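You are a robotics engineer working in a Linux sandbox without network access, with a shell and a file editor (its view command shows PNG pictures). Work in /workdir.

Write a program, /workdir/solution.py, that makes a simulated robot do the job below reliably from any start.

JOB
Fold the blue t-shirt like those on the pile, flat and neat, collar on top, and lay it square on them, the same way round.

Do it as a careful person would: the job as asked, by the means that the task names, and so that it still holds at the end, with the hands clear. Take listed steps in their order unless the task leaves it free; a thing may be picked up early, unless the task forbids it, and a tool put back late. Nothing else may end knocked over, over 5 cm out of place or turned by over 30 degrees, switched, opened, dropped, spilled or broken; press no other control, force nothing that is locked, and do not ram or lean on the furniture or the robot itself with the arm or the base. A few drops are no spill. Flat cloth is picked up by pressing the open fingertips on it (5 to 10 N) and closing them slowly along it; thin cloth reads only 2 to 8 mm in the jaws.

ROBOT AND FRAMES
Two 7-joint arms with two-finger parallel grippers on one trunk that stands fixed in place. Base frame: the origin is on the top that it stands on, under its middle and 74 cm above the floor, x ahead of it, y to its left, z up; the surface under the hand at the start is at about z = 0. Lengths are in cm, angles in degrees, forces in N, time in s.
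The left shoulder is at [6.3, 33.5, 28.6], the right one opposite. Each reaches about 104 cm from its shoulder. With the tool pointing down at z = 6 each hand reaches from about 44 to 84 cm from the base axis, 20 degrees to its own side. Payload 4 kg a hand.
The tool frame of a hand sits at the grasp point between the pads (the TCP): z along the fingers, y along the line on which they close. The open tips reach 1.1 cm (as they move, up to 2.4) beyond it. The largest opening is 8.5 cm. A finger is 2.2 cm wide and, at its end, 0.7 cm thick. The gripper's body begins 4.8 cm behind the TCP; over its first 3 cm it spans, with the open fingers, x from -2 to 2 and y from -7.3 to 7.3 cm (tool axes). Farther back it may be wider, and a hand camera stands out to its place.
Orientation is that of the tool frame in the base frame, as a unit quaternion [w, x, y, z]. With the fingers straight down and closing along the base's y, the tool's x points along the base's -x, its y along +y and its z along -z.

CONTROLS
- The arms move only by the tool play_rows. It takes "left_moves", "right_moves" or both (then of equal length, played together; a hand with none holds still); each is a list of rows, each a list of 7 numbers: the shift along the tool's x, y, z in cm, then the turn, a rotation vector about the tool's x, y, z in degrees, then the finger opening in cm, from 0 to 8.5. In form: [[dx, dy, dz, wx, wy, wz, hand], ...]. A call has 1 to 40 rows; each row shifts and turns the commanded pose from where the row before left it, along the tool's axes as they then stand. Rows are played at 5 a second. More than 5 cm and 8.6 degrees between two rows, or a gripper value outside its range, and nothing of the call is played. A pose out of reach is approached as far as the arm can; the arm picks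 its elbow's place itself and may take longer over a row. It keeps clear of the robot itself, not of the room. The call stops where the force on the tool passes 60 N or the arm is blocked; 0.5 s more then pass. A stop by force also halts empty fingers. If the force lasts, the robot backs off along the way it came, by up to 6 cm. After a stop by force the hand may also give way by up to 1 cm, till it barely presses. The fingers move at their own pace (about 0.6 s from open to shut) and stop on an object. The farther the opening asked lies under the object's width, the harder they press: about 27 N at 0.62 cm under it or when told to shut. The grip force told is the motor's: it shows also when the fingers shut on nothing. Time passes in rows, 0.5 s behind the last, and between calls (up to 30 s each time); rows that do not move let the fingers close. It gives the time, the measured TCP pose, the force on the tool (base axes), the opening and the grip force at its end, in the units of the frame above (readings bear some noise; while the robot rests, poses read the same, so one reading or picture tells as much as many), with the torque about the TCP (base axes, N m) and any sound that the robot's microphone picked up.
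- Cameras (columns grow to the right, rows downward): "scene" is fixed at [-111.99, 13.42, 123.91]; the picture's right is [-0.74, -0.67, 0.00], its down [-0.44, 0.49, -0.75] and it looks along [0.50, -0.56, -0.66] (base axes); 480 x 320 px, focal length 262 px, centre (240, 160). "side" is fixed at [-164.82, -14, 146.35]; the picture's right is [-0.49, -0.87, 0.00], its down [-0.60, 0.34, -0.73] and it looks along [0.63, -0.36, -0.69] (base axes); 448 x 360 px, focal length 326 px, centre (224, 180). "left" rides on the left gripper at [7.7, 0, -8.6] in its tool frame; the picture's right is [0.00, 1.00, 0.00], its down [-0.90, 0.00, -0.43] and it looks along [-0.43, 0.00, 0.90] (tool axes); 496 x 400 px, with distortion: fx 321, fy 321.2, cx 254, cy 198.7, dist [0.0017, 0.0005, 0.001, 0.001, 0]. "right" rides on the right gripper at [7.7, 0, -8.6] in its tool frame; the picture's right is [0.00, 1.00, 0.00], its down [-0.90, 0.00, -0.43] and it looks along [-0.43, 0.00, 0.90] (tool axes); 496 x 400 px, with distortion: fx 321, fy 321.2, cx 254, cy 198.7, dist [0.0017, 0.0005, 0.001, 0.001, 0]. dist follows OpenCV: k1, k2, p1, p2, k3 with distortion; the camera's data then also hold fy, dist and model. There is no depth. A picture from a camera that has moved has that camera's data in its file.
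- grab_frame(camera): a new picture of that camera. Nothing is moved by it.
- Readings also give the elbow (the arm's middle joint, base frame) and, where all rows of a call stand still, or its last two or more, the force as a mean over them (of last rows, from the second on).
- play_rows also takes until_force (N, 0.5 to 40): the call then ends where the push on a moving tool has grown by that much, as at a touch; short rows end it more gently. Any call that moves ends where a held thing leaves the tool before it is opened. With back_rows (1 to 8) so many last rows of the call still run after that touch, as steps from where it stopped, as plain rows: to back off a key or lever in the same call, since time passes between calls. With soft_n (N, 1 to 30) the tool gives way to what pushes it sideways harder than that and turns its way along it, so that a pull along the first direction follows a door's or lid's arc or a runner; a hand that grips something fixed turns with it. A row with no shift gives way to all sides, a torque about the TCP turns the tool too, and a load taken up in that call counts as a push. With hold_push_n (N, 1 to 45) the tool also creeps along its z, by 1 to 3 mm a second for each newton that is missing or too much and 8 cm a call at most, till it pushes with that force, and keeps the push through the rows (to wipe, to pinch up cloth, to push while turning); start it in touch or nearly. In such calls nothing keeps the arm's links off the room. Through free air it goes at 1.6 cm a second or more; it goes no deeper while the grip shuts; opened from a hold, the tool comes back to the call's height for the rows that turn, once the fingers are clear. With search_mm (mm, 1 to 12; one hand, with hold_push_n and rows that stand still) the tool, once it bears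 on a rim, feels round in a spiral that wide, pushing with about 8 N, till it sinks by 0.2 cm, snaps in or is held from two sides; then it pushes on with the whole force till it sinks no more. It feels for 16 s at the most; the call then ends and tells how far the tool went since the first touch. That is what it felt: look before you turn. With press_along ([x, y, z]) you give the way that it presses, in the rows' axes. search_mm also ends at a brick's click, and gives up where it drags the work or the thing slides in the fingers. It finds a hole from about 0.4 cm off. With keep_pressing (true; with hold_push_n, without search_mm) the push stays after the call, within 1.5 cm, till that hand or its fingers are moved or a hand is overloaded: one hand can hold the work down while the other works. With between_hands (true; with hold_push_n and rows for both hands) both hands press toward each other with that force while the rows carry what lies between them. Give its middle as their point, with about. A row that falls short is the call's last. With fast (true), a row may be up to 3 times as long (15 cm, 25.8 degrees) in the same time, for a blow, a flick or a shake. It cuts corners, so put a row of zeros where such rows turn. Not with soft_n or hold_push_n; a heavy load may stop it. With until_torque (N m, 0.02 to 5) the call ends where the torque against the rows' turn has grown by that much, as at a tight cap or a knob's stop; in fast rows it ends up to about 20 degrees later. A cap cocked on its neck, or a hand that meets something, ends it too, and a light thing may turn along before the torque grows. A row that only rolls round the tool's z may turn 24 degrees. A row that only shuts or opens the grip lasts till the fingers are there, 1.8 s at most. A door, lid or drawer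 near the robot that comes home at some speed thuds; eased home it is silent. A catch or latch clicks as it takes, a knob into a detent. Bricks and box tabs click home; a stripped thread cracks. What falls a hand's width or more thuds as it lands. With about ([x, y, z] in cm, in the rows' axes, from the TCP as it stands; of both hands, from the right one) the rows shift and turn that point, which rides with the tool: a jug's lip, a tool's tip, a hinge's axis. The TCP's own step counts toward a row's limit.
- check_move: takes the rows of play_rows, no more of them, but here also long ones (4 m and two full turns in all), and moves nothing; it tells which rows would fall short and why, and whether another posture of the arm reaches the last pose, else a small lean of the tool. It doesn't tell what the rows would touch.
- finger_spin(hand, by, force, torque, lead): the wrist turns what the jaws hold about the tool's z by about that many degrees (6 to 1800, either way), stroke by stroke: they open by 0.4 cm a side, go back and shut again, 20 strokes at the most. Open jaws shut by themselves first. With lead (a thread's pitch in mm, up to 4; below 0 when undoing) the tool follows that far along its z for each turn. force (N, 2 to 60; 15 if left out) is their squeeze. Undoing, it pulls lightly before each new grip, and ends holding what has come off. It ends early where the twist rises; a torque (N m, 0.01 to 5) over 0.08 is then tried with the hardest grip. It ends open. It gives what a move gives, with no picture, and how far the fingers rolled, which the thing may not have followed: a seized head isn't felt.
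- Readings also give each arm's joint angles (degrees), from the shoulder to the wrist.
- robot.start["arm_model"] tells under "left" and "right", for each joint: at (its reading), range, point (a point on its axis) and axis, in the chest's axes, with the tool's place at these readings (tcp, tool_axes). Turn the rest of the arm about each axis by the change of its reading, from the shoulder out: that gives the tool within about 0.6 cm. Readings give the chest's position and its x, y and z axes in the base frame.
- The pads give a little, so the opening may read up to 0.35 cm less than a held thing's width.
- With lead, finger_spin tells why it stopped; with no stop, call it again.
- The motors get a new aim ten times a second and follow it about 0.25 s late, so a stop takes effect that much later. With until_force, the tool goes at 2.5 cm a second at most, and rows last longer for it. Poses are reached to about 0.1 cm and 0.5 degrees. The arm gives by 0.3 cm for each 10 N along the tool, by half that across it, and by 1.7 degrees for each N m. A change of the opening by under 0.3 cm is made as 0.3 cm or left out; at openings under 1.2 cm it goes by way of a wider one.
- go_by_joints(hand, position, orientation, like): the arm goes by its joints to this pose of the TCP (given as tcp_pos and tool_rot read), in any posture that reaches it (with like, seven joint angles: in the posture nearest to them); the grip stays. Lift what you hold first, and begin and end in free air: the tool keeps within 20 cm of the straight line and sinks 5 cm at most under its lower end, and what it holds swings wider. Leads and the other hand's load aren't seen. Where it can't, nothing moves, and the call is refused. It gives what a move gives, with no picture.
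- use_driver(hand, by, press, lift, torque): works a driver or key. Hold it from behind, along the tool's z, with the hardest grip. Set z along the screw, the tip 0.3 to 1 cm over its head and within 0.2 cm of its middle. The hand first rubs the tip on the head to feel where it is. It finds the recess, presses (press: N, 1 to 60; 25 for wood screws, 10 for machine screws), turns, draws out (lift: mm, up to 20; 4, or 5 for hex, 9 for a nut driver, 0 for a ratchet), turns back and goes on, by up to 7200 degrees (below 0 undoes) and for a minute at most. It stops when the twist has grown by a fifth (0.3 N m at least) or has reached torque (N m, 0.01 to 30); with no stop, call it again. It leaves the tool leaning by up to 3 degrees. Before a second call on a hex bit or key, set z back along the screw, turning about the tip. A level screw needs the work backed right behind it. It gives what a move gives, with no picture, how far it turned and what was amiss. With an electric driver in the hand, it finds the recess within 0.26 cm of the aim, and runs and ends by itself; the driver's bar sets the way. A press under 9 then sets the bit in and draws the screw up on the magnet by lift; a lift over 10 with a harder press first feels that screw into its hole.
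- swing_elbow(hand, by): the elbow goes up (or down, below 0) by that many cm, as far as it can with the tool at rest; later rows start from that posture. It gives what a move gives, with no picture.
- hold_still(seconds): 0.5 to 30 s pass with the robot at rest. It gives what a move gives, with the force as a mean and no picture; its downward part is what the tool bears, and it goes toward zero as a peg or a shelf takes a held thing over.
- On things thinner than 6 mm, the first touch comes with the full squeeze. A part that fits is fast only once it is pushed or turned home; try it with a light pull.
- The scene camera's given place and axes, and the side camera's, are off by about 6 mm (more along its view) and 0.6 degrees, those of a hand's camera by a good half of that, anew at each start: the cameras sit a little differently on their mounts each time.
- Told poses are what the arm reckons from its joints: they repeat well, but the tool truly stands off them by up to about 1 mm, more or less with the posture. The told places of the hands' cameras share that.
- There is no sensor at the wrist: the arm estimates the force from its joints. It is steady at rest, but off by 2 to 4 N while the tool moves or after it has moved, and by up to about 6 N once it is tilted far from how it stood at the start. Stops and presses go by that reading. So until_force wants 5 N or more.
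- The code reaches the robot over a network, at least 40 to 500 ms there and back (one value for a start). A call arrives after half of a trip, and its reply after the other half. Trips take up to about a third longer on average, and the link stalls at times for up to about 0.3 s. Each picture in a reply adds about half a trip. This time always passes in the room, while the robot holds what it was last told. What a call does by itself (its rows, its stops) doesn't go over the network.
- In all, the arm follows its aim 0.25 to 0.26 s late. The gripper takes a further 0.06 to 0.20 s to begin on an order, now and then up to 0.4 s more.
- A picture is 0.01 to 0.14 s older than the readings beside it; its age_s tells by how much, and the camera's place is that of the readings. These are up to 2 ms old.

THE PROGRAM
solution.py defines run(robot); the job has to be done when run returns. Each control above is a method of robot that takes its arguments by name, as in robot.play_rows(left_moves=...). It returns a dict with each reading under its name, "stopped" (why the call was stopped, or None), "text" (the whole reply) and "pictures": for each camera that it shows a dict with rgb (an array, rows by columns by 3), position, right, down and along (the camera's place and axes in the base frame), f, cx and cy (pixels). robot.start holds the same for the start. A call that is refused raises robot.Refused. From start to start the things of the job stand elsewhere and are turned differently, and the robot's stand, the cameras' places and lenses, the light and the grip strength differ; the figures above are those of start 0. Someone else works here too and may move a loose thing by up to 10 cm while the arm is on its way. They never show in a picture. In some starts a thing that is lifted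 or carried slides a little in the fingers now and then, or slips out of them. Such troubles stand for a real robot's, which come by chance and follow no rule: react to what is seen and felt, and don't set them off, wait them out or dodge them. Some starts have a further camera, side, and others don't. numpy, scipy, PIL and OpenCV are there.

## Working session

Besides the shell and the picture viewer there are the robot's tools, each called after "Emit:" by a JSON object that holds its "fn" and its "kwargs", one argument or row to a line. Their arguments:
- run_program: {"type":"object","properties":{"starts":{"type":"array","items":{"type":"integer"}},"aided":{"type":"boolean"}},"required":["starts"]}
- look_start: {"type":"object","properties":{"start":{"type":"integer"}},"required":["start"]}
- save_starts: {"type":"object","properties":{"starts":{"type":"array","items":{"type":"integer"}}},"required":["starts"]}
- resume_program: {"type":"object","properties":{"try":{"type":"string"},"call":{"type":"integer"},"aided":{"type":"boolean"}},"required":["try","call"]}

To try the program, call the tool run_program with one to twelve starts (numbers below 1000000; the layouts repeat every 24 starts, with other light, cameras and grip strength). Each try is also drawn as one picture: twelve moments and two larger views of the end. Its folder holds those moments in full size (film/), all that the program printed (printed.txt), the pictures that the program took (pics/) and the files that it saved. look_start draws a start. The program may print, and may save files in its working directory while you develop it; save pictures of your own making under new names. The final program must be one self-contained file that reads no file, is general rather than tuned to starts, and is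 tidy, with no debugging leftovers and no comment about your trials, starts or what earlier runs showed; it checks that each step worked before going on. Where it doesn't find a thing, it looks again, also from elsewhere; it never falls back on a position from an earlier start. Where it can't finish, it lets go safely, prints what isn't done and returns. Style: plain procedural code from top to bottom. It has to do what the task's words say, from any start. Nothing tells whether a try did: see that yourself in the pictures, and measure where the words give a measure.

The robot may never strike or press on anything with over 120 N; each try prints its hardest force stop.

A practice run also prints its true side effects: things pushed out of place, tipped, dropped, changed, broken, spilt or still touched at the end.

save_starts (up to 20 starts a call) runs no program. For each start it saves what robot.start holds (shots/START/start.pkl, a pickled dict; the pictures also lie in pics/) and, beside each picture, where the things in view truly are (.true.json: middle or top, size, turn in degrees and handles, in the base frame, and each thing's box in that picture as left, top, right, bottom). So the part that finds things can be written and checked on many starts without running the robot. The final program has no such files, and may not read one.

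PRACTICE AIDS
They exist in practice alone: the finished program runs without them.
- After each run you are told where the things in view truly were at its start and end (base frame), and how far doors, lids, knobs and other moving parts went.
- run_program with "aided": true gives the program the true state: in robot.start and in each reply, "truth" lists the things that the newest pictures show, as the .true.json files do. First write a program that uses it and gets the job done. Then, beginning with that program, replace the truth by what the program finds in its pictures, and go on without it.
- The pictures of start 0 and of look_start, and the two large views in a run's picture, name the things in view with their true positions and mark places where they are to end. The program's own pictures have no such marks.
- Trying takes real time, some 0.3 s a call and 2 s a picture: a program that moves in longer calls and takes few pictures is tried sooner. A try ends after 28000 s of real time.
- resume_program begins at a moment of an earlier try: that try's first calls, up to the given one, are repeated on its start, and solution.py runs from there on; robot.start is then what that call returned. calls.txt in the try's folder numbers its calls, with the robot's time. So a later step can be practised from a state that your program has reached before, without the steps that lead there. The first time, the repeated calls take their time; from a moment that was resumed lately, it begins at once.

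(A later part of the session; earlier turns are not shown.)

```bash
cd /workdir; cat job.py
```

```text
# ---------------------------------------------------------------- the job

def look(targets, height=52.0):
    """Bring hand cameras over points of the table and take their pictures."""
    goals = dict(state["pose"])
    for hand, xy in targets.items():
        waits = other(hand) in targets and goals[other(hand)] is state["pose"][other(hand)]
        goals[hand] = view_pose(hand, xy, height, None, None if waits else goals[other(hand)])
    go({hand: goals[hand] for hand in targets}, 8.5)
    return [picture(hand) for hand in targets]


def locate_wall():
    cams = [prepared(hand, state["reply"]) for hand in HANDS]
    for shift, lean in ((8, 0), (6, 20), (0, 20)):
        state["wall"] = find_wall(cams)
        if state["wall"]:
            return cams
        travel({hand: [state["pose"][hand] + [-shift, 0, shift, lean, 0, 0]] for hand in HANDS})
        cams += [picture(hand) for hand in HANDS]
    raise Trouble("the wall behind the table was not found")


def pile_in(cams, near, half, top):
    view = top_view(cams, near, half, top - 0.8)
    shapes = [folded_shape(view, *found) for found in find_prints(view)]
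    return min(filter(None, shapes), key=lambda shape: np.linalg.norm(shape["sun"] - near), default=None)


def on_pile(xy, margin):
    pile = state["pile"]
    offset = np.abs(local(pile["frame"], xy) - [0, pile["length"] / 2])
    return (offset < np.array([pile["width"], pile["length"]]) / 2 + margin).all(-1)


def unfolded_cloth(view):
    """The pieces of blue cloth that lie on the table apart from the pile."""
    out = from_wall(view["xy"])
    return blobs(view["blue"] & ~on_pile(view["xy"], 2.0) & (out > 0) & (out < TABLE_DEPTH), 60)


def locate_pile(cams):
    """Search along the table for the pile, measure it from above and feel its height."""
    for left, right in ((-35, -75), (-10, -50), (15, -100)):
        cams += look({"left": spot(left, 36), "right": spot(right, 44)})
        found = find_prints(top_view(cams, spot(-45, 35), 85, 3.0))
        for frame, cloth in sorted(found, key=lambda item: item[1].sum()):
            close = look({"right": frame[0]}, 54.0)
            state["pile"] = pile_in(close, frame[0], 35, 3.0)
            if state["pile"]:
                anchor(place(state["pile"]["frame"], 0, state["pile"]["length"] / 2))  # dbg
                touch = level_pose("right", np.r_[state["pile"]["sun"], 12], [state["pose"]["right"][5]])
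                go({"right": touch}, 0.0)
                play(steps_through({"right": [moved(touch, [0, 0, -11.5])]}, 0.5), until_force=6)
                state["top"] = state["pose"]["right"][2] - touch_height(touch)
                travel({"right": [touch]})
                state["pile"] = pile_in(close, frame[0], 35, state["top"]) or state["pile"]
                show("pile", state["pile"], state["top"])  # dbg
                return cams + close
    raise Trouble("the pile was not found")


def corners_in(cams, near, half):
    view = top_view(cams, near, half, 0.2)
    return [corner for cloth in unfolded_cloth(view) for corner in square_corners(*outline(view, cloth))]


def locate_hem(cams):
    """The hem's two corners: for the left hand the one on the right, and the other way round."""
    view = top_view(cams, spot(-30, 35), 85, 2.0)
    pieces = unfolded_cloth(view)
    near = view["xy"][pieces[0]].mean(0) if pieces else spot(0, 35)
    for along, out, height in ((0, 3, 54), (-10, 8, 48), (10, 8, 48), (0, -8, 54)):
        cam = look({"left": near + spot(along, out) - spot(0, 0)}, height)
        corners = corners_in(cam, near, 45)
        show("corners", [(c["tip"], c["flaw"]) for c in corners])  # dbg
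        pairs = [(a, b) for a in corners for b in corners if 24 < along_wall(b["tip"] - a["tip"])
                 and np.linalg.norm(b["tip"] - a["tip"]) < 52]
        if pairs:
            return dict(zip(HANDS, min(pairs, key=lambda pair: pair[0]["flaw"] + pair[1]["flaw"])))
    raise Trouble("the hem's corners were not found")


def holds(hand):
    return 0.1 < state["opening"][hand] < 1.8


def inside(corner):
    return corner["tip"] + 2.8 * (corner["back"] + corner["ahead"])


def corner_grasp(hand, corner, beside):
    """A grasp just inside a corner, from which the wrist can turn half way round."""
    return level_pose(hand, np.r_[inside(corner), 0], np.arange(-120, 400, 10), beside, 100.0)


def take_corner(hand, corner):
    """Look at a corner again from close by and pinch it, unless it is no longer there."""
    beside = state["pose"][other(hand)]
    grasp = corner_grasp(hand, corner, beside)
    go({hand: view_pose(hand, inside(corner), 26.0, [grasp[5]], beside)}, 8.5)
    shifts = [seen["tip"] - corner["tip"] for seen in corners_in([picture(hand)], corner["tip"], 25)]
    shift = min(shifts, key=np.linalg.norm, default=np.full(2, 99.0))
    show("corner", shift.round(1).tolist())  # dbg
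    if np.linalg.norm(shift) > 3:
        if not holds(other(hand)):
            return None
        shift = LEVEL
    for _ in range(2):
        pinch({hand: moved(grasp, np.r_[shift, 0])})
        if holds(hand):
            return grasp
        let_go([hand])
    return None


def easiest(hand, choice, beside=None, room=0.0):
    """The least strained of some poses with their costs, and its whole cost."""
    costs = strain(hand, choice[0], beside, room) + choice[1]
    return choice[0][costs.argmin()], costs.min()


def take_hem(cams):
    """Take the hem's corners crosswise; the left hand draws its corner aside to make room for the right one."""
    for _ in range(4):
        go({"right": view_pose("right", state["pile"]["sun"] - 8 * left_of(state["wall"][0]), 54.0)})
        hem = locate_hem(cams)
        grasps = {"left": take_corner("left", hem["left"])}
        if grasps["left"] is None:
            continue
        pivot = hem["right"]["tip"]
        arm, waits = grasps["left"][:2] - pivot, []
        wanted = moved(corner_grasp("right", hem["right"], None), [0, 0, 10])
        for turn in range(15, 91, 15):
            tip = np.r_[pivot + 0.85 * np.linalg.norm(arm) * direction(heading(arm) + turn), 11 + turn / 10]
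            waits.append(loose(tip, grasps["left"], turn, LEVEL))
            if easiest("left", waits[-1], wanted, 3.0)[1] < 3:
                break
        show("wait", turn)  # dbg
        waits[-1] = (waits[-1][0], waits[-1][1] + strain("left", waits[-1][0], wanted, 3.0))
        travel(plan({"left": [(moved(state["pose"]["left"], [0, 0, 4])[None], 0.0)] + waits}))
        grasps["right"] = take_corner("right", hem["right"])
        if grasps["right"] is not None:
            return grasps
        break
    raise Trouble("the hem was not picked up")


def lay_place(wanted):
    """How near to the wanted place along the wall the shirt can be spread out and folded, clear of the robot."""
    def cost(along):
        clash = sum(max(0.0, 29 - abs(along_wall(foot) - along)) ** 2
                    for foot in (np.zeros(2), *SHOULDER.values()) if from_wall(foot) < 54)
        for hand, x in (("left", 21.5), ("right", -21.5)):
            upright = np.r_[0, 0, 0, 0, 0, heading(spot(along + x, 47) - SHOULDER[hand][:2]) + 180]
            poses, leaning = loose(spot(along + x, 49, 3), upright, 0, LEVEL)
            clash += (strain(hand, poses) + 3 * leaning).min()
        clash += ridge_pair(spot(along + 20, 41), spot(along - 20, 41))[1]
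        clash += ridge_pair(spot(along + 14, 15), spot(along + 14, 38))[1]
        return clash + 0.3 * max(0.0, wanted - along) ** 2 + 0.03 * along

    return min(wanted + np.arange(-20, 14, 1.0), key=cost)


def spread_out(grasps, wanted):
    """Turn the shirt round by its hem, hang it out and lay it on its back, with its collar to the wall."""
    centre = lay_place(wanted)
    show("centre", centre - along_wall(state["pile"]["sun"]))  # dbg
    left, right = tips()
    bearing = heading(state["wall"][0]) + wrap(heading(left - right) - heading(state["wall"][0]))
    stations = [(left + 4 * UP, right + 10 * UP, LEVEL)]
    for share in np.arange(1, 7) / 6:
        middle = spot(centre, 22) + (1 - share) ** 2 * ((left + right)[:2] / 2 - spot(centre, 22))
        half = (15 + 5.5 * share) * direction(bearing + share * (heading(left_of(state["wall"][0])) - bearing))
        height = 14 + 44 * share
        stations.append((np.r_[middle + half, height], np.r_[middle - half, height], LEVEL))

    def level(out, height):
        return spot(centre + V.span, out, height), spot(centre - V.span, out, height), LEVEL

    carry(grasps, stations + [level(13, V.hang)], 5.0, loose)
    wait(0.6)
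    film()  # dbg
    way = ((3, V.hang), (3.5, 68 - V.low), (11.4, 64.5 - V.low), (17, 61 - V.low), (28, 52 - V.low), (41, 38 - V.low), (V.turn - 1.5, 25), (V.turn, 16), (V.turn, 4))
    carry(grasps, [level(*point) for point in way], 3.5, loose)
    let_go()
    return spot(centre, 24)


def overview(near, z):
    """Look down on a place with the hand on its side, the other one being up and out of the way."""
    first = along_wall(state["pile"]["frame"][0])
    hand, aside = ("left", spot(first - 8, 36, 42)) if along_wall(near) > first + 20 else ("right", spot(first + 50, 20, 36))
    aside = level_pose(other(hand), aside, state["pose"][other(hand)][5] + np.arange(-90, 91, 15))
    yaws = heading(state["wall"][0]) + np.array([-180, 180] if hand == "right" else [-180, 0, 180, 360])
    go({other(hand): aside}, 8.5)
    go({hand: view_pose(hand, near, 56.0, yaws, aside)}, 8.5)
    return top_view([picture(hand)], near, 45, z)


def side_edge(rim, side, top, bottom):
    x = side * rim[(side * rim[:, 0] > 7) & (rim[:, 1] > top) & (rim[:, 1] < bottom), 0]
    return np.median(x[x > x.max() - 2.5]) if len(x) > 4 else None


def end_edge(rim):
    return np.median(rim[(np.abs(rim[:, 0]) < 10) & (rim[:, 1] > 25), 1])


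def take_fold(left, right, gap=4.0):
    """Pinch a ridge along the line through two points of the cloth."""
    grasps = ridge_pair(left, right)[0]
    go({hand: moved(grasps[hand], [0, 0, 9]) for hand in HANDS}, gap)
    pinch(grasps, gap)
    return grasps


def work_shift():
    """How far the pile has to go to the left and toward the wall for both hands to reach all over it."""
    collar = state["pile"]["frame"][0]
    for back in (0.0, from_wall(collar) - 11):
        out = from_wall(collar) - back + 10 - from_wall(SHOULDER["left"])
        left = max(0.0, along_wall(SHOULDER["left"] - np.r_[collar, 0]) - np.sqrt(102.5 ** 2 - out ** 2) + 14 + V.loop)
        if along_wall(SHOULDER["right"] - np.r_[collar, 0]) - left > 34:
            break
    return left, back


def fold_hem_under(near):
    """Lift the shirt by a line across its waist and lay it down again with the lower half beneath."""
    frame, rim = shirt_frame(overview(near, 0.6), near, False)
    line = state["pile"]["length"] + V.over
    left, right = (min(side_edge(rim, side, line - 7, line) or 23.0, 24.0) - V.inset for side in (1, -1))
    show("open", frame, left, right, collar_tips(rim))  # dbg

    def level(y, height, lean=0, wider=V.wider):
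        return place(frame, left + wider, y, height), place(frame, -right - wider, y, height), -lean * frame[1]

    grasps = take_fold(place(frame, left, line), place(frame, -right, line), V.gap)
    back = V.back
    carry(grasps, [level(line - 1.5, 4, 0, 0), level(line - 12.5, 17), level(back, V.lift)])
    film()  # dbg
    carry(grasps, [level(back, V.lift - 2), level(line - 14.5, 16), level(line - 3.5, 5, 20), level(line + V.draw, 1, 30)], 3.5)
    let_go()
    return place(frame, 0, COLLAR_TO_SUN)


def push_pile(goal, x, y):
    """Push the pile by its foot, along its own x or y, till that side is where the goal frame has it."""
    pile = state["pile"]
    size = np.array([pile["width"], pile["length"]]) / 2
    side = [0, size[1]] - np.array([x, y]) * (size + 1.8)
    start, stop = place(pile["frame"], *(side - 2.5 * np.array([x, y]))), place(goal, *side)
    way = place(goal, x, y) - goal[0]
    stop = start + way * ((stop - start) @ way)
    poses, costs = ridge_poses("right", start, way)
    poses[:, :3] += [0, 0, 0.5] + 1.25 * rotation(poses).apply([0, 0, 1]) + np.outer(np.sin(np.radians(np.abs(poses[:, 3:5] @ way))), UP)
    costs += 0.01 * (poses[:, 3:5] @ way - 25 * (x < 0 or y > 0)) ** 2
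    for shift in (13 * UP, np.r_[stop - start, 0], np.r_[stop - start, 13]):
        costs += strain("right", moved(poses, shift), state["pose"]["left"])
    first = poses[costs.argmin()]
    last = moved(first, np.r_[stop - start, 0])
    go({"right": moved(first, [0, 0, 13])}, 8.5)
    travel({"right": [first]})
    travel({"right": [last]}, None, 1.5)
    play(steps_through({"right": [moved(last, np.r_[-3.5 * way, 0.3])]}, 1.5), until_force=30)
    travel({"right": [moved(last, np.r_[-3.5 * way, 13])]})
    pile["frame"] = pile["frame"][0] + way * ((goal[0] - pile["frame"][0]) @ way), goal[1]


def print_frame(view, near, folded=True):
    """The frame at the sun nearest to a place, square to the fold below it, and the cloth's rim in it."""
    prints = sorted(find_prints(view), key=lambda found: np.linalg.norm(found[0][0] - near))
    if not prints or np.linalg.norm(prints[0][0][0] - near) > 20:
        raise Trouble("the shirt's print was not found")
    frame, (rim, real) = prints[0][0], outline(view, prints[0][1])
    if frame[1] @ state["wall"][0] > -0.95:
        raise Trouble("the shirt does not lie straight")
    for _ in range(2 * folded):
        x, y = local(frame, rim[real]).T
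        end = edge_line(*[axis[(np.abs(x) < 10) & (y > 9) & (y < 25)] for axis in (x, y)])
        frame = frame[0], direction(heading(frame[1]) + np.degrees(np.arctan(end[1] if end else 0)))
    return frame, local(frame, rim[real])


def shirt_frame(view, near, folded=True):
    """The frame at the collar of the shirt, and its rim in that frame."""
    frame, rim = print_frame(view, near, folded)
    return (place(frame, 0, -COLLAR_TO_SUN), frame[1]), rim + [0, COLLAR_TO_SUN]


def collar_tips(rim):
    """The point midway between the collar's two tips, if they show."""
    x, y = rim.T
    left, right = (rim[np.argmin(y + 99 * ((side * x < 3) | (side * x > 11)))] for side in (1, -1))
    return (left + right) / 2 if 12 < left[0] - right[0] < 17 and max(abs(left[1]), abs(right[1])) < 3 else None


def pat_down():
    """Press the shirt on the pile flat, spot by spot, with the open fingertips."""
    pile, top = state["pile"], state["top"]
    spots = [place(pile["frame"], x, y) for x, y in V.pats]
    yaws, size = grid(heading(pile["frame"][1]) + np.arange(-450, 451, 180), np.arange(-36, 37, 12))
    poses = np.c_[np.zeros((len(yaws), 3)), (size * direction(yaws)).T, yaws]
    reach = 1.1 * rotation(poses).apply([0, 0, 1]) - np.outer(np.abs(np.sin(np.radians(size))), UP)
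    choices = [(moved(poses, np.r_[xy, top + V.press]) - np.c_[reach, 0 * reach], 0.003 * size ** 2) for xy in spots]
    lows = plan({"right": choices})["right"]
    go({"right": moved(lows[0], [0, 0, 9])}, 8.5)
    travel({"right": [moved(low, [0, 0, z]) for low in lows for z in (6, 1.5, 0, 0.1, 6)]}, None, 7.0)


def roll_onto_pile(near):
    """Lift the shirt by its left fold line and lay it on the pile, first one side under it and then the other."""
    pile, top = state["pile"], state["top"]
    frame = print_frame(overview(place(pile["frame"], 0, 18), top - 0.8), place(pile["frame"], 0, 19))[0]
    pile["frame"] = place(frame, *-pile["sun_at"]), frame[1]
    show("pile", pile["frame"])  # dbg
    frame, rim = shirt_frame(overview(near, 0.6), near)
    length, collar = end_edge(rim), collar_tips(rim)
    middle = 0.0 if collar is None else np.clip(collar[0], -2, 2)
    show("shirt", frame, length, None if collar is None else collar.round(1).tolist())  # dbg
    rows = V.row, length - 3.5
    grasps = take_fold(place(frame, V.line + 0.6 * middle, rows[0]), place(frame, V.line, rows[1]), V.jaw)
    inward, down = -left_of(pile["frame"][1]), (pile["length"] - length) / 2
    half, taken = V.line, V.jaw / 2 - 0.5
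    hang = 23.3 + half - taken

    def here(x, z):
        return (*[place(frame, x, y, z) for y in rows], LEVEL)

    def there(x, z, lean=0, skew=0):
        return (*[place(pile["frame"], x - skew * i, y + down, top + z) for i, y in enumerate(rows)], lean * inward)

    land, radius = 23.3 - 2 * half - V.land, 2 * half - taken
    carry(grasps, [here(half - 1, 4), here(2, 20), here(-8, top + hang + V.clear), there(land + 12, hang + V.clear + 2), there(land + V.early, hang + V.clear)], 3.5)
    film("scene", "side")  # dbg
    carry(grasps, [there(land, hang, 0, V.skew), there(-half - V.loop, radius, 0, V.skew), there(-half, radius - V.sag, -10, V.skew),
                   there(0.3 * radius - half, 0.8 * radius - V.sag, -20), there(0.85 * radius - half, 0.25 * radius + 1 - V.sag / 2, -V.lean),
                   there(radius - half + V.pull, 1.8, -V.lean)], 3.0)
    let_go(sweep=V.brush * inward)


@guarded  # dbg
def run(robot):
    pick_variant(robot)  # dbg
    state.update(robot=robot, pose={}, opening={}, white={}, grip={hand: 8.5 for hand in HANDS})
    note(robot.start)
    cams = locate_pile(locate_wall())
    truth_table(robot)  # dbg
    pile = state["pile"]
    home, pile["sun_at"] = pile["frame"], local(pile["frame"], pile["sun"])
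    left, back = work_shift()
    show("shift", left, back)  # dbg
    work = place(home, left, -back), home[1]
    near = fold_hem_under(spread_out(take_hem(cams), along_wall(place(work, 0, 20)) + 40))
    if back:
        push_pile(work, 0, -1)
    push_pile(work, 1, 0)
    roll_onto_pile(near)
    overview(place(pile["frame"], 0, 16), 5)
    show("end", pile["frame"])  # dbg
    film("scene", "side")  # dbg
    if V.pats:
        pat_down()
    push_pile(home, -1, 0)
    if back:
        push_pile(home, 0, 1)
    overview(place(pile["frame"], 0, 17), 5)
    show("end", pile["frame"])  # dbg
    film()  # dbg
```

```bash
cd /workdir; cat motion.py
```

```text
# ---------------------------------------------------------------- moving
# A pose is [x, y, z, lean x, lean y, yaw]: the fingers lean from straight down toward
# (lean x, lean y), in degrees, and the yaw is not wrapped, as the wrist has end stops.

def rotation(pose):
    pose = np.asarray(pose, float)
    lean = Rotation.from_rotvec(pose[..., [4, 3, 2]] * [1, -1, 0], degrees=True)
    spin = Rotation.from_rotvec(pose[..., [5, 5, 5]] * [0, 0, 1], degrees=True)
    return lean * spin * Rotation.from_euler("y", 180, degrees=True)


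def other(hand):
    return HANDS[hand == "left"]


def note(reply):
    """Take over the readings of a reply."""
    for hand in HANDS:
        tcp = np.array(reply[hand + "_tcp_pos"], float)
        turn = Rotation.from_quat(np.roll(reply[hand + "_tool_rot"], -1))
        axis = turn.apply([0, 0, 1])
        lean = unit(axis[:2]) * np.degrees(np.arccos(np.clip(-axis[2], -1, 1)))
        yaw = heading((Rotation.from_rotvec([-lean[1], lean[0], 0], degrees=True) * turn).apply([-1, 0, 0]))
        if hand in state["pose"]:
            expected = state["pose"][hand][5]
        else:
            last_joint = reply[hand + "_joint angles"][6] * (1 if hand == "right" else -1)
            expected = heading(tcp - HAND_LENGTH * axis - SHOULDER[hand]) + 180 + last_joint
        state["pose"][hand] = np.r_[tcp, lean, expected + wrap(yaw - expected)]
        state["opening"][hand] = reply[hand + "_opening"]
    state["reply"] = reply
    return reply


def arm_joints(hand, poses):
    """Elbow and wrist of an arm that keeps its elbow up, the tool's axes, and the wrist's distance."""
    axes = rotation(poses).as_matrix()
    wrist = poses[:, :3] - HAND_LENGTH * axes[:, :, 2]
    span = np.linalg.norm(wrist - SHOULDER[hand], axis=1, keepdims=True)
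    out = (wrist - SHOULDER[hand]) / span
    up = units(UP - out * out[:, 2:])
    held = np.clip(span, 11, UPPER_ARM + FOREARM - 0.1)
    ahead = (UPPER_ARM ** 2 - FOREARM ** 2 + held ** 2) / (2 * held)
    elbow = SHOULDER[hand] + out * ahead + up * np.sqrt(np.maximum(UPPER_ARM ** 2 - ahead ** 2, 0))
    return elbow, wrist, axes, span[:, 0]


def arm_points(hand, poses):
    """Points along the arm, from the shoulder to the gripper's body, then the TCP and the camera."""
    elbow, wrist, axes, _ = arm_joints(hand, poses)
    shoulder, palm = np.broadcast_to(SHOULDER[hand], elbow.shape), poses[:, :3] - 7 * axes[:, :, 2]
    links = ((shoulder, elbow, 6), (elbow, wrist, 5), (wrist, palm, 4))
    points = [a + (b - a) * (i + 1) / n for a, b, n in links for i in range(n)]
    return np.stack(points + [poses[:, :3], poses[:, :3] + axes @ CAMERA_IN_TOOL], 1)


def wrist_angles(hand, poses):
    """The arm's bearing, how far the wrist bends, and how far it and its last joint are twisted."""
    elbow, wrist, axes, _ = arm_joints(hand, poses)
    out = wrist - SHOULDER[hand]
    forearm, side = units(wrist - elbow), units(np.cross(UP, out))
    local = np.stack([np.cross(side, forearm), side, forearm], 1) @ axes
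    bend = np.degrees(np.arccos(np.clip(local[:, 2, 2], -1, 1)))
    swing = np.degrees(np.arctan2(local[:, 1, 2], local[:, 0, 2]))
    swing = np.where(np.abs(swing) > 110, wrap(swing + 180), swing) * np.minimum(bend / 30, 1)
    twist = np.degrees(np.arctan2(local[:, 0, 1] - local[:, 1, 0], -local[:, 0, 0] - local[:, 1, 1]))
    bearing = np.degrees(np.arctan2(out[:, 1], out[:, 0]))
    rough = 180 + bearing - poses[:, 5]
    twist = rough + wrap(twist - rough)
    kink = np.where(local[:, 0, 2] > 0, bend, np.degrees(np.arcsin(np.abs(local[:, 1, 2]))))
    return bearing, bend, twist, twist - swing, kink


def over(x):
    return np.maximum(x, 0) ** 2


def strain(hand, poses, beside=None, room=0.0):
    """How near each pose takes the arm to its limits, the wall, the table, the mast and the other arm."""
    elbow, wrist, _, span = arm_joints(hand, poses)
    bearing, bend, twist, last_joint, kink = wrist_angles(hand, poses)
    points = arm_points(hand, poses)
    cost = 0.3 * over(span - 68) + 6 * over(span - 72) + 4 * over(28.5 - span) + 0.2 * over(32 - span) + 0.3 * over(bend - 106)
    cost += over(19 - np.linalg.norm((wrist - SHOULDER[hand])[:, :2], axis=1))
    cost += 0.2 * over(np.maximum(np.abs(twist), np.abs(last_joint)) - 150) + 0.02 * over(np.abs(bearing) - 120)
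    cost += 3 * over(WALL_ROOM - from_wall(points)).max(1)
    cost += 0.15 * over(16 - from_wall(elbow)) + 0.015 * over(24 - kink)
    cost += 3 * over(np.minimum(poses[:, 2] + 3, 9) - points[:, -1, 2]) + over(12 - wrist[:, 2])
    cost += 3 * over(MAST_ROOM - np.linalg.norm(points[..., :2], axis=-1)).max(1)
    feet = np.vstack([SHOULDER[arm] + COLUMN for arm in HANDS])
    cost += 2 * over(POST_ROOM - cdist(points[:, -5:].reshape(-1, 3), feet).min(1).reshape(-1, 5)).max(1)
    rival, girth = SHOULDER[other(hand)] + COLUMN, np.full(len(COLUMN), GIRTH[0])
    if beside is not None:
        rival, girth = np.vstack([rival, arm_points(other(hand), beside[None])[0]]), np.r_[girth, GIRTH + room]
    gaps = (cdist(points.reshape(-1, 3), rival) - girth).min(1).reshape(len(poses), -1) - GIRTH
    return cost + over(-gaps.min(1))


def grid(*ranges):
    return [a.ravel() for a in np.meshgrid(*[np.asarray(r, float) for r in ranges])]


def level_pose(hand, tip, yaws, beside=None, twist=0.0):
    """The least strained pose with both fingertips level at a point, with the wrist twisted about so far."""
    yaw, size = grid(yaws, np.arange(-55, 56, 2.5))
    poses = np.c_[np.zeros((len(yaw), 3)), (size * direction(yaw)).T, yaw]
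    poses[:, :3] = tip - tip_of(poses)
    cost = strain(hand, poses, beside) + 0.003 * size ** 2 + 0.0004 * (wrist_angles(hand, poses)[2] - twist) ** 2
    return poses[cost.argmin()]


def ridge_poses(hand, xy, line, slack=0):
    """Poses, with their costs, whose fingertips rest level on both sides of a line."""
    yaw, size, off = grid(heading(line) + np.arange(-360, 541, 180), np.arange(-54, 55, 9), np.unique(np.linspace(-slack, slack, 5)))
    yaw += off
    poses = np.c_[np.zeros((len(yaw), 3)), (size * direction(yaw)).T, yaw]
    poses[:, :3] = np.r_[xy[:2], 0] - tip_of(poses)
    costs = strain(hand, poses) + 0.003 * (size ** 2 + off ** 2) + 0.0002 * wrist_angles(hand, poses)[2] ** 2
    best = costs.argsort()[:30 if slack else 14]
    return poses[best], costs[best]


def clashes(lefts, rights):
    """The strain from each other's nearness, for each left pose with each right one."""
    return np.array([strain("left", lefts, pose) - strain("left", lefts) for pose in rights]).T


def best_pair(left, right, extra=0.0):
    """The cheapest pair from the poses, with their costs, of both hands, and its cost."""
    costs = left[1][:, None] + right[1] + clashes(left[0], right[0]) + extra
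    i, j = np.unravel_index(costs.argmin(), costs.shape)
    return {"left": left[0][i], "right": right[0][j]}, costs[i, j]


def ridge_pair(left, right, line=None, slack=0):
    line = left - right if line is None else line
    return best_pair(ridge_poses("left", left, line, slack), ridge_poses("right", right, line, slack))


def view_pose(hand, xy, height, yaws=None, beside=None):
    """The least strained pose whose camera looks steeply down on a point of the table."""
    yaw, size, slant = grid(np.arange(-120, 420, 15) if yaws is None else yaws,
                            np.arange(-50, 31, 5), np.arange(-15, 16, 7.5))
    poses = np.c_[np.zeros((len(yaw), 3)), (size * direction(yaw) + slant * direction(yaw + 90)).T, yaw]
    sight = rotation(poses).apply(SIGHT_IN_TOOL)
    poses[:, :3] = np.r_[xy, 0] - height * sight - rotation(poses).apply(CAMERA_IN_TOOL)
    cost = strain(hand, poses, beside) + 40 * (1 + sight[:, 2]) + 0.0001 * (yaw - state["pose"][hand][5]) ** 2
    return poses[cost.argmin()]


def moved(pose, shift):
    return pose + np.r_[shift, 0, 0, 0]


def tip_of(pose):
    return pose[..., :3] + TIP * rotation(pose).apply([0, 0, 1])


def smoothest(hand, choices, beside):
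    """One pose from each set of (poses, costs), so that strain and change of pose are least."""
    before, total, links = state["pose"][hand][None], np.zeros(1), []
    for (poses, cost), rival in zip(choices, beside):
        step = cdist(poses * CHANGE, before * CHANGE, "sqeuclidean") + total
        links.append(step.argmin(1))
        total, before = step.min(1) + cost + strain(hand, poses, rival), poses
    index, way = total.argmin(), []
    for (poses, _), link in zip(choices[::-1], links[::-1]):
        way.insert(0, poses[index])
        index = link[index]
    return way


def plan(choices):
    """Ways for one hand or both, clear of each other."""
    count = len(next(iter(choices.values())))
    ways = {hand: [None if hand in choices else state["pose"][hand]] * count for hand in HANDS}
    for hand in ("left", "right", "left") if len(choices) == 2 else choices:
        ways[hand] = smoothest(hand, choices[hand], ways[other(hand)])
    log_plan(ways, choices)  # dbg
    if max(strain(hand, ways[hand][-1][None], ways[other(hand)][-1])[0] for hand in choices) > 120:
        raise FellShort("a place is out of the arms' reach")
    return {hand: ways[hand] for hand in choices}


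def linkage(hand, angles):
    """For rows of joint angles: the joints' places, the tool's place and axes, and the Jacobian."""
    model = state["robot"].start["arm_model"][hand]
    turn, shift = np.eye(3)[None], np.array(state["robot"].start["chest position"])
    points, axes = np.zeros((2, len(angles), 7, 3))
    for i, change in enumerate(np.radians(angles - model["at"]).T):
        points[:, i], axes[:, i] = turn @ model["point"][i] + shift, turn @ model["axis"][i]
        turn = turn @ Rotation.from_rotvec(np.outer(change, model["axis"][i])).as_matrix()
        shift = points[:, i] - turn @ model["point"][i]
    tcp = turn @ model["tcp"] + shift
    jacobian = np.concatenate([np.cross(axes, tcp[:, None] - points) / 100, axes], 2).transpose(0, 2, 1)
    return points, tcp, turn @ np.transpose(model["tool_axes"]), jacobian


def follow(hand, angles, pose):
    """Rows of joint angles after a step to a pose, made like the robot does: with the least joint motion."""
    for share in (0.4, 0.6, 1.0):
        _, tcp, turn, jacobian = linkage(hand, angles)
        miss = np.c_[(pose[:3] - tcp) / 100, (rotation(pose) * Rotation.from_matrix(turn).inv()).as_rotvec()]
        back = jacobian.transpose(0, 2, 1)
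        angles = angles + share * np.degrees(back @ np.linalg.solve(jacobian @ back + 4e-4 * np.eye(6), miss[..., None]))[..., 0]
    return angles


def postures(hand):
    """The arm's joint angles, and others for the same pose with the elbow swung either way."""
    found = [np.array([state["reply"][hand + "_joint angles"]], float)]
    angles = np.repeat(found[0], 2, 0)
    swing = np.outer([1, -1], np.linalg.svd(linkage(hand, found[0])[3][0])[2][-1])
    for _ in range(9):
        free = np.linalg.svd(linkage(hand, angles)[3])[2][:, -1]
        swing = free * np.sign((free * swing).sum(1, keepdims=True))
        angles = follow(hand, angles + 16 * swing, state["pose"][hand])
        found.append(angles)
    found = np.vstack(found)
    if state["grip"][hand] > 2:
        found = np.vstack([found, wrap(found * [1, 1, 1, 1, 1, -1, 1] + [0, 0, 0, 0, 180, 0, 180])])
        flipped = wrap(found * [1, -1, 1, 1, 1, 1, 1] + [180, 0, 180, 0, 0, 0, 0])
        found = np.vstack([found, flipped[np.abs(flipped[:, 2]) < 80]])
    return found


def forecast(hand, angles, poses):
    """From each posture and at each pose: how near the arm drifts to the wall, the mast and its end stops."""
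    low, high = np.transpose(state["robot"].start["arm_model"][hand]["range"])
    risks = []
    for pose, highest in zip(poses, arm_joints(hand, np.array(poses))[0]):
        angles = follow(hand, angles, pose)
        shoulder, elbow, wrist = linkage(hand, angles)[0][:, 1::2].transpose(1, 0, 2)
        links = np.vstack([np.linspace(shoulder, elbow, 7), np.linspace(elbow, wrist, 5)[1:-1]])
        stops = over(np.maximum(low - angles, angles - high) + 4)[:, [0, 1, 2, 4, 6]].sum(1)
        astray = np.linalg.norm(elbow - highest, axis=1)
        risks.append(over(12 - from_wall(elbow)) + 0.15 * over(11 - np.linalg.norm(links[..., :2], axis=-1).min(0))
                     + 0.05 * stops + 0.05 * over(astray - 15) + 0.001 * astray ** 2)
    return np.array(risks).T


def safe_steps(hand, poses):
    """How many of the poses the arm can pass safely, after taking a better posture if there is need."""
    choices, reply = postures(hand), state["reply"]
    risks = forecast(hand, choices, [state["pose"][hand], *poses])
    lasts = np.argmax(np.c_[risks - risks.min(0) > 2.5, np.ones(len(risks))], axis=1)
    best = (risks.mean(1) + 0.003 * np.abs(choices - choices[0]).max(1) - lasts).argmin()
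    if lasts[0] < (lasts[best] if lasts[best] > len(poses) else min(lasts[best] - 2, 12)):
        try:
            if tip_of(state["pose"][hand])[2] > 6:
                note(state["robot"].go_by_joints(hand=hand, position=reply[hand + "_tcp_pos"],
                                                 orientation=reply[hand + "_tool_rot"], like=choices[best].tolist()))
                lasts[0] = lasts[best]
                log("posture")  # dbg
                print("   wanted", hand, choices[best].round())  # dbg
        except state["robot"].Refused:
            log("refused")  # dbg
        if lasts[0] < lasts[best]:
            raise_elbow(hand)
    return len(poses) if lasts[0] > len(poses) else max(lasts[0] - 3, 3)


def raise_elbow(hand):
    if np.linalg.norm(arm_joints(hand, state["pose"][hand][None])[0][0] - state["reply"][hand + "_elbow"]) > 3.5:
        note(state["robot"].swing_elbow(hand=hand, by=15))
        log("swing " + hand)  # dbg


def arcs(goals):
    """Sets of poses, with their costs, along arcs about the shoulders."""
    count = 2 + int(max(np.linalg.norm((goal - state["pose"][hand]) * [1, 1, 1, 0.3, 0.3, 0.2])
                        for hand, goal in goals.items()) / 9)
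    choices = {}
    for hand, goal in goals.items():
        start, shoulder = state["pose"][hand], SHOULDER[hand][:2]
        radii = [np.linalg.norm(pose[:2] - shoulder) for pose in (start, goal)]
        bearings = [heading(pose[:2] - shoulder) for pose in (start, goal)]
        farther, higher, lean_x, lean_y = grid([-15, -7, 0, 7, 15], [0, 8, 18], *[[-45, -28, -13, 0, 13, 28, 45]] * 2)
        choices[hand] = []
        for share in np.arange(1, count) / count:
            out = direction(np.interp(share, [0, 1], bearings))
            pose = np.r_[shoulder + np.interp(share, [0, 1], radii) * out, (start + share * (goal - start))[2:]]
            pose[2] = max(pose[2], min(SAFE_HEIGHT, start[2] + 9 * count * share, goal[2] + 9 * count * (1 - share)))
            detour = np.c_[np.outer(farther, out), higher, lean_x, lean_y, 0 * higher]
            choices[hand].append((pose + detour, 0.2 * ((detour * CHANGE) ** 2).sum(1)))
        choices[hand].append((goal[None], 0.0))
    return choices


def go(goals, gap=None):
    """Take free hands to poses; where they hinder each other, one after the other."""
    for group in (goals, *[[hand] for hand in goals], goals):
        try:
            travel(plan(arcs({hand: goals[hand] for hand in group})), None if gap is None else dict.fromkeys(group, gap), 10.0)
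        except FellShort:
            log("short")  # dbg
        if all(np.linalg.norm((goal - state["pose"][hand])[:3]) < 3 for hand, goal in goals.items()):
            return
    raise Trouble("a place is out of the arms' reach")


def steps_through(ways, pace):
    """Cut the hands' ways, given by equally many poses, into poses one row apart."""
    at_now = {hand: state["pose"][hand] for hand in ways}
    steps = {hand: [] for hand in ways}
    for leg in zip(*ways.values()):
        goal = dict(zip(ways, leg))
        changes = [goal[hand] - at_now[hand] for hand in ways]
        count = int(np.ceil(max(max(np.linalg.norm(c[:3]) / pace, np.linalg.norm(c[3:5]) / 9.0,
                                    abs(c[5]) / 15.0, 0.01) for c in changes)))
        for hand, change in zip(ways, changes):
            steps[hand] += [at_now[hand] + change * (i + 1) / count for i in range(count)]
        at_now = goal
    return steps


def play(steps, grips=None, **options):
    """Play poses one row apart; grips holds an opening, or one for each row, for a hand."""
    count = len(next(iter(steps.values())))
    grips = {hand: np.broadcast_to((grips or {}).get(hand, state["grip"][hand]), count) for hand in steps}
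    for first in range(0, count, 40):
        moves = {}
        for hand, poses in steps.items():
            rows, before = [], state["pose"][hand]
            for pose, grip in zip(poses[first:first + 40], grips[hand][first:first + 40]):
                back = rotation(before).inv()
                rows.append([*back.apply(pose[:3] - before[:3]).tolist(),
                             *(back * rotation(pose)).as_rotvec(degrees=True).tolist(), float(grip)])
                before = pose
            moves[hand + "_moves"] = rows
            state["grip"][hand] = rows[-1][6]
            state["pose"][hand] = before
        predict(steps, first)  # dbg
        aims = dict(state["pose"])
        reply = note(state["robot"].play_rows(**moves, **(options or {"fast": True})))
        log("play")  # dbg
        if "until_force" in options:
            return
        if reply["stopped"]:
            raise Trouble("a move was stopped: %s" % reply["stopped"])
        if max(np.linalg.norm((aims[hand] - state["pose"][hand])[:3]) for hand in steps) > 3:
            raise FellShort("a place is out of the arms' reach")


def travel(ways, grips=None, pace=5.0):
    """Move along the ways, halting where an arm needs another posture."""
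    steps = steps_through(ways, pace)
    while all(steps.values()):
        count = min(safe_steps(hand, poses) if state.get("wall") else len(poses) for hand, poses in steps.items())
        play({hand: poses[:count] for hand, poses in steps.items()}, grips)
        steps = {hand: poses[count:] for hand, poses in steps.items()}


def wait(seconds):
    note(state["robot"].hold_still(seconds=seconds))
    log("wait")  # dbg


def prepared(hand, reply):
    """A hand's picture with the table turned grey, and a mask of what the robot itself leaves free."""
    cam = dict(reply["pictures"][hand])
    white = state["white"].setdefault(hand, table_colour(cam["rgb"]))
    cam["rgb"] = np.clip(cam["rgb"] * (140 / white), 0, 255).astype(np.uint8)
    cam["position"] = np.asarray(cam["position"], float)
    free = np.zeros(cam["rgb"].shape[:2], np.uint8)
    free[2:-2, 2:-2] = 1
    pose, half = state["pose"][hand], state["opening"][hand] / 2
    end = TIP + 0.1 - 0.07 * half ** 2
    for side in (-1, 1):
        finger = [(x, side * y, z) for x in (-1.3, 1.3)
                  for y, z in ((half - 0.3, end), (half + 1.2, end), (half - 0.3, -4.5), (half + 4.2, -4.5))]
        corners = project(cam, pose[:3] + rotation(pose).apply(finger))
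        cv2.fillConvexPoly(free, cv2.convexHull(corners.astype(np.int32)), 0)
    links = [(np.zeros(3), 100 * UP, 3.0)]
    for arm in HANDS:
        elbow, at_now = np.array(state["reply"][arm + "_elbow"]), state["pose"][arm]
        links += [(SHOULDER[arm] * [1, 1, 0], SHOULDER[arm], 5.5), (SHOULDER[arm], elbow, 6.0)]
        if arm != hand:
            wrist, palm, camera = at_now[:3] + rotation(at_now).apply(
                [[0, 0, -HAND_LENGTH], [0, 0, -7], CAMERA_IN_TOOL])
            links += [(elbow, wrist, 6.0), (wrist, palm, 6.0), (palm, camera, 4.0), (palm, at_now[:3], 4.0)]
    for start, stop, radius in links:
        points = np.linspace(start, stop, 25)
        for (u, v), depth in zip(project(cam, points), (points - cam["position"]) @ cam["along"]):
            if depth > 8:
                cv2.circle(free, (int(u), int(v)), int(cam["f"] * radius / depth), 0, -1)
    cam["free"] = free
    return cam


def picture(hand):
    cam = prepared(hand, state["robot"].grab_frame(camera=hand))
    keep(cam)  # dbg
    return cam


def touch_height(pose):
    """Height of the TCP over a surface on which the fingertips rest."""
    lean = np.radians(np.linalg.norm(pose[3:5]))
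    return TIP * np.cos(lean) + 1.0 * np.sin(lean)


def pinch(poses, gap=4.0, surface=0.0):
    """Come down on the cloth with open fingers and gather it."""
    low = {hand: np.r_[pose[:2], surface + touch_height(pose), pose[3:]] for hand, pose in poses.items()}
    for hand, way in steps_through({hand: [pose, moved(pose, [0, 0, 7])] for hand, pose in low.items()}, 5.0).items():
        safe_steps(hand, way)
        raise_elbow(hand)
    steps = steps_through({hand: [moved(pose, [0, 0, 2.5])] for hand, pose in low.items()}, 5.0)
    coming = len(next(iter(steps.values())))
    rubs = [0, 0, 0, 0, 0, 0, 0.15, -0.1, 0.1]      # a row that stood still would wait for the fingers
    shut = np.array([0, 0, 0, 0, 0.2, 0.4, 0.6, 0.8, 1])
    heights = [1.0, 0.3, -0.1, -0.12, -0.1, -0.06, -0.02, 0.02, 0.09] - 0.07 * np.maximum((gap * (1 - shut) / 2) ** 2 - 4, 0)
    for hand, pose in low.items():
        steps[hand] += [moved(pose, np.r_[direction(pose[5]) * rub, height]) for rub, height in zip(rubs, heights)]
    play(steps, {hand: gap * (1 - np.r_[np.zeros(coming), shut]) for hand in poses})
    wait(0.5)


def pose_of(position, turn, near_yaw):
    """Poses from rotations, with the yaw nearest to the given one."""
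    axis = turn.apply([0, 0, 1])
    size = np.degrees(np.arccos(np.clip(-axis[..., 2:], -1, 1)))
    lean = axis[..., :2] / np.maximum(np.linalg.norm(axis[..., :2], axis=-1, keepdims=True), 1e-9) * size
    upright = Rotation.from_rotvec(lean[..., [1, 0, 0]] * [-1, 1, 0], degrees=True) * turn
    side = upright.apply([-1, 0, 0])
    yaw = near_yaw + wrap(np.degrees(np.arctan2(side[..., 1], side[..., 0])) - near_yaw)
    return np.concatenate([position, lean, yaw[..., None]], -1)


def supple(tip, grasp, turn, toward):
    return hinged(tip, grasp, turn, toward, 2.4)


def hinged(tip, grasp, turn, toward, give=1.0):
    """Poses, with their costs, of a hand that holds a fold; the fold is a hinge for it."""
    hinge, skew, twist = grid(np.arange(-84, 85, 6), give * np.arange(-30, 31, 10), give * np.arange(-24, 25, 12))
    turns = (Rotation.from_rotvec(np.outer(turn + twist, UP), degrees=True)
             * Rotation.from_rotvec(np.outer(hinge, np.r_[direction(grasp[5]), 0]), degrees=True)
             * rotation(grasp) * Rotation.from_rotvec(np.outer(skew, [0, 1, 0]), degrees=True))
    wanted = toward @ direction(grasp[5] + turn + 90)
    return (pose_of(tip - TIP * turns.apply([0, 0, 1]), turns, grasp[5] + turn),
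            0.0015 * (hinge - wanted) ** 2 + 0.02 * (skew ** 2 + twist ** 2) / give ** 2)


def loose(tip, grasp, turn, toward):
    """Poses, with their costs, of a hand that holds a corner, which bends any way."""
    lean_x, lean_y, twist = grid(*[np.arange(-75, 76, 15)] * 3)
    poses = np.c_[np.zeros((len(twist), 3)), lean_x, lean_y, grasp[5] + turn + twist]
    poses[:, :3] = tip - tip_of(poses)
    cost = 0.0005 * ((lean_x - toward[0]) ** 2 + (lean_y - toward[1]) ** 2 + twist ** 2)
    allowed = np.hypot(lean_x, lean_y) < 85
    return poses[allowed], cost[allowed]


def carry(grasps, stations, pace=4.0, holding=hinged):
    """Take cloth held at two places through stations of (left tip, right tip, wanted lean)."""
    before = np.r_[tip_of(state["pose"]["left"]), tip_of(state["pose"]["right"]), 0, 0]
    first = heading(grasps["left"][:2] - grasps["right"][:2])
    turn = np.mean([state["pose"][hand][5] - grasps[hand][5] for hand in HANDS])
    choices = {hand: [] for hand in HANDS}
    for station in map(np.concatenate, stations):
        count = int(np.linalg.norm((station - before)[:6].reshape(2, 3), axis=1).max() / (2 * pace)) + 1
        for left, right, toward in (np.split(s, [3, 6]) for s in np.linspace(before, station, count + 1)[1:]):
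            turn += wrap(heading(left - right) - first - turn)
            choices["left"].append(holding(left, grasps["left"], turn, toward))
            choices["right"].append(holding(right, grasps["right"], turn, toward))
        before = station
    travel(plan(choices), None, pace)


def tips():
    return [tip_of(state["pose"][hand]) for hand in HANDS]


def let_go(hands=HANDS, gap=3.0, rise=10.0, sweep=LEVEL):
    """Open, sweep over what was held to lay it flat, or else draw back from under it, and go up."""
    steps = {}
    for hand in hands:
        pose = state["pose"][hand]
        away = sweep if np.any(sweep) else -3 * rotation(pose).apply([0, 0, 1])[:2]
        steps[hand] = [moved(pose, [0, 0, z]) for z in (0.15, 0.3, 0.45)]
        steps[hand] += [moved(pose, np.r_[away * share, 0.3]) for share in (0.3, 0.65, 1)]
        steps[hand] += [moved(pose, np.r_[away, rise * share]) for share in (0.2, 0.55, 1)]
    play(steps, {hand: gap for hand in hands})
```

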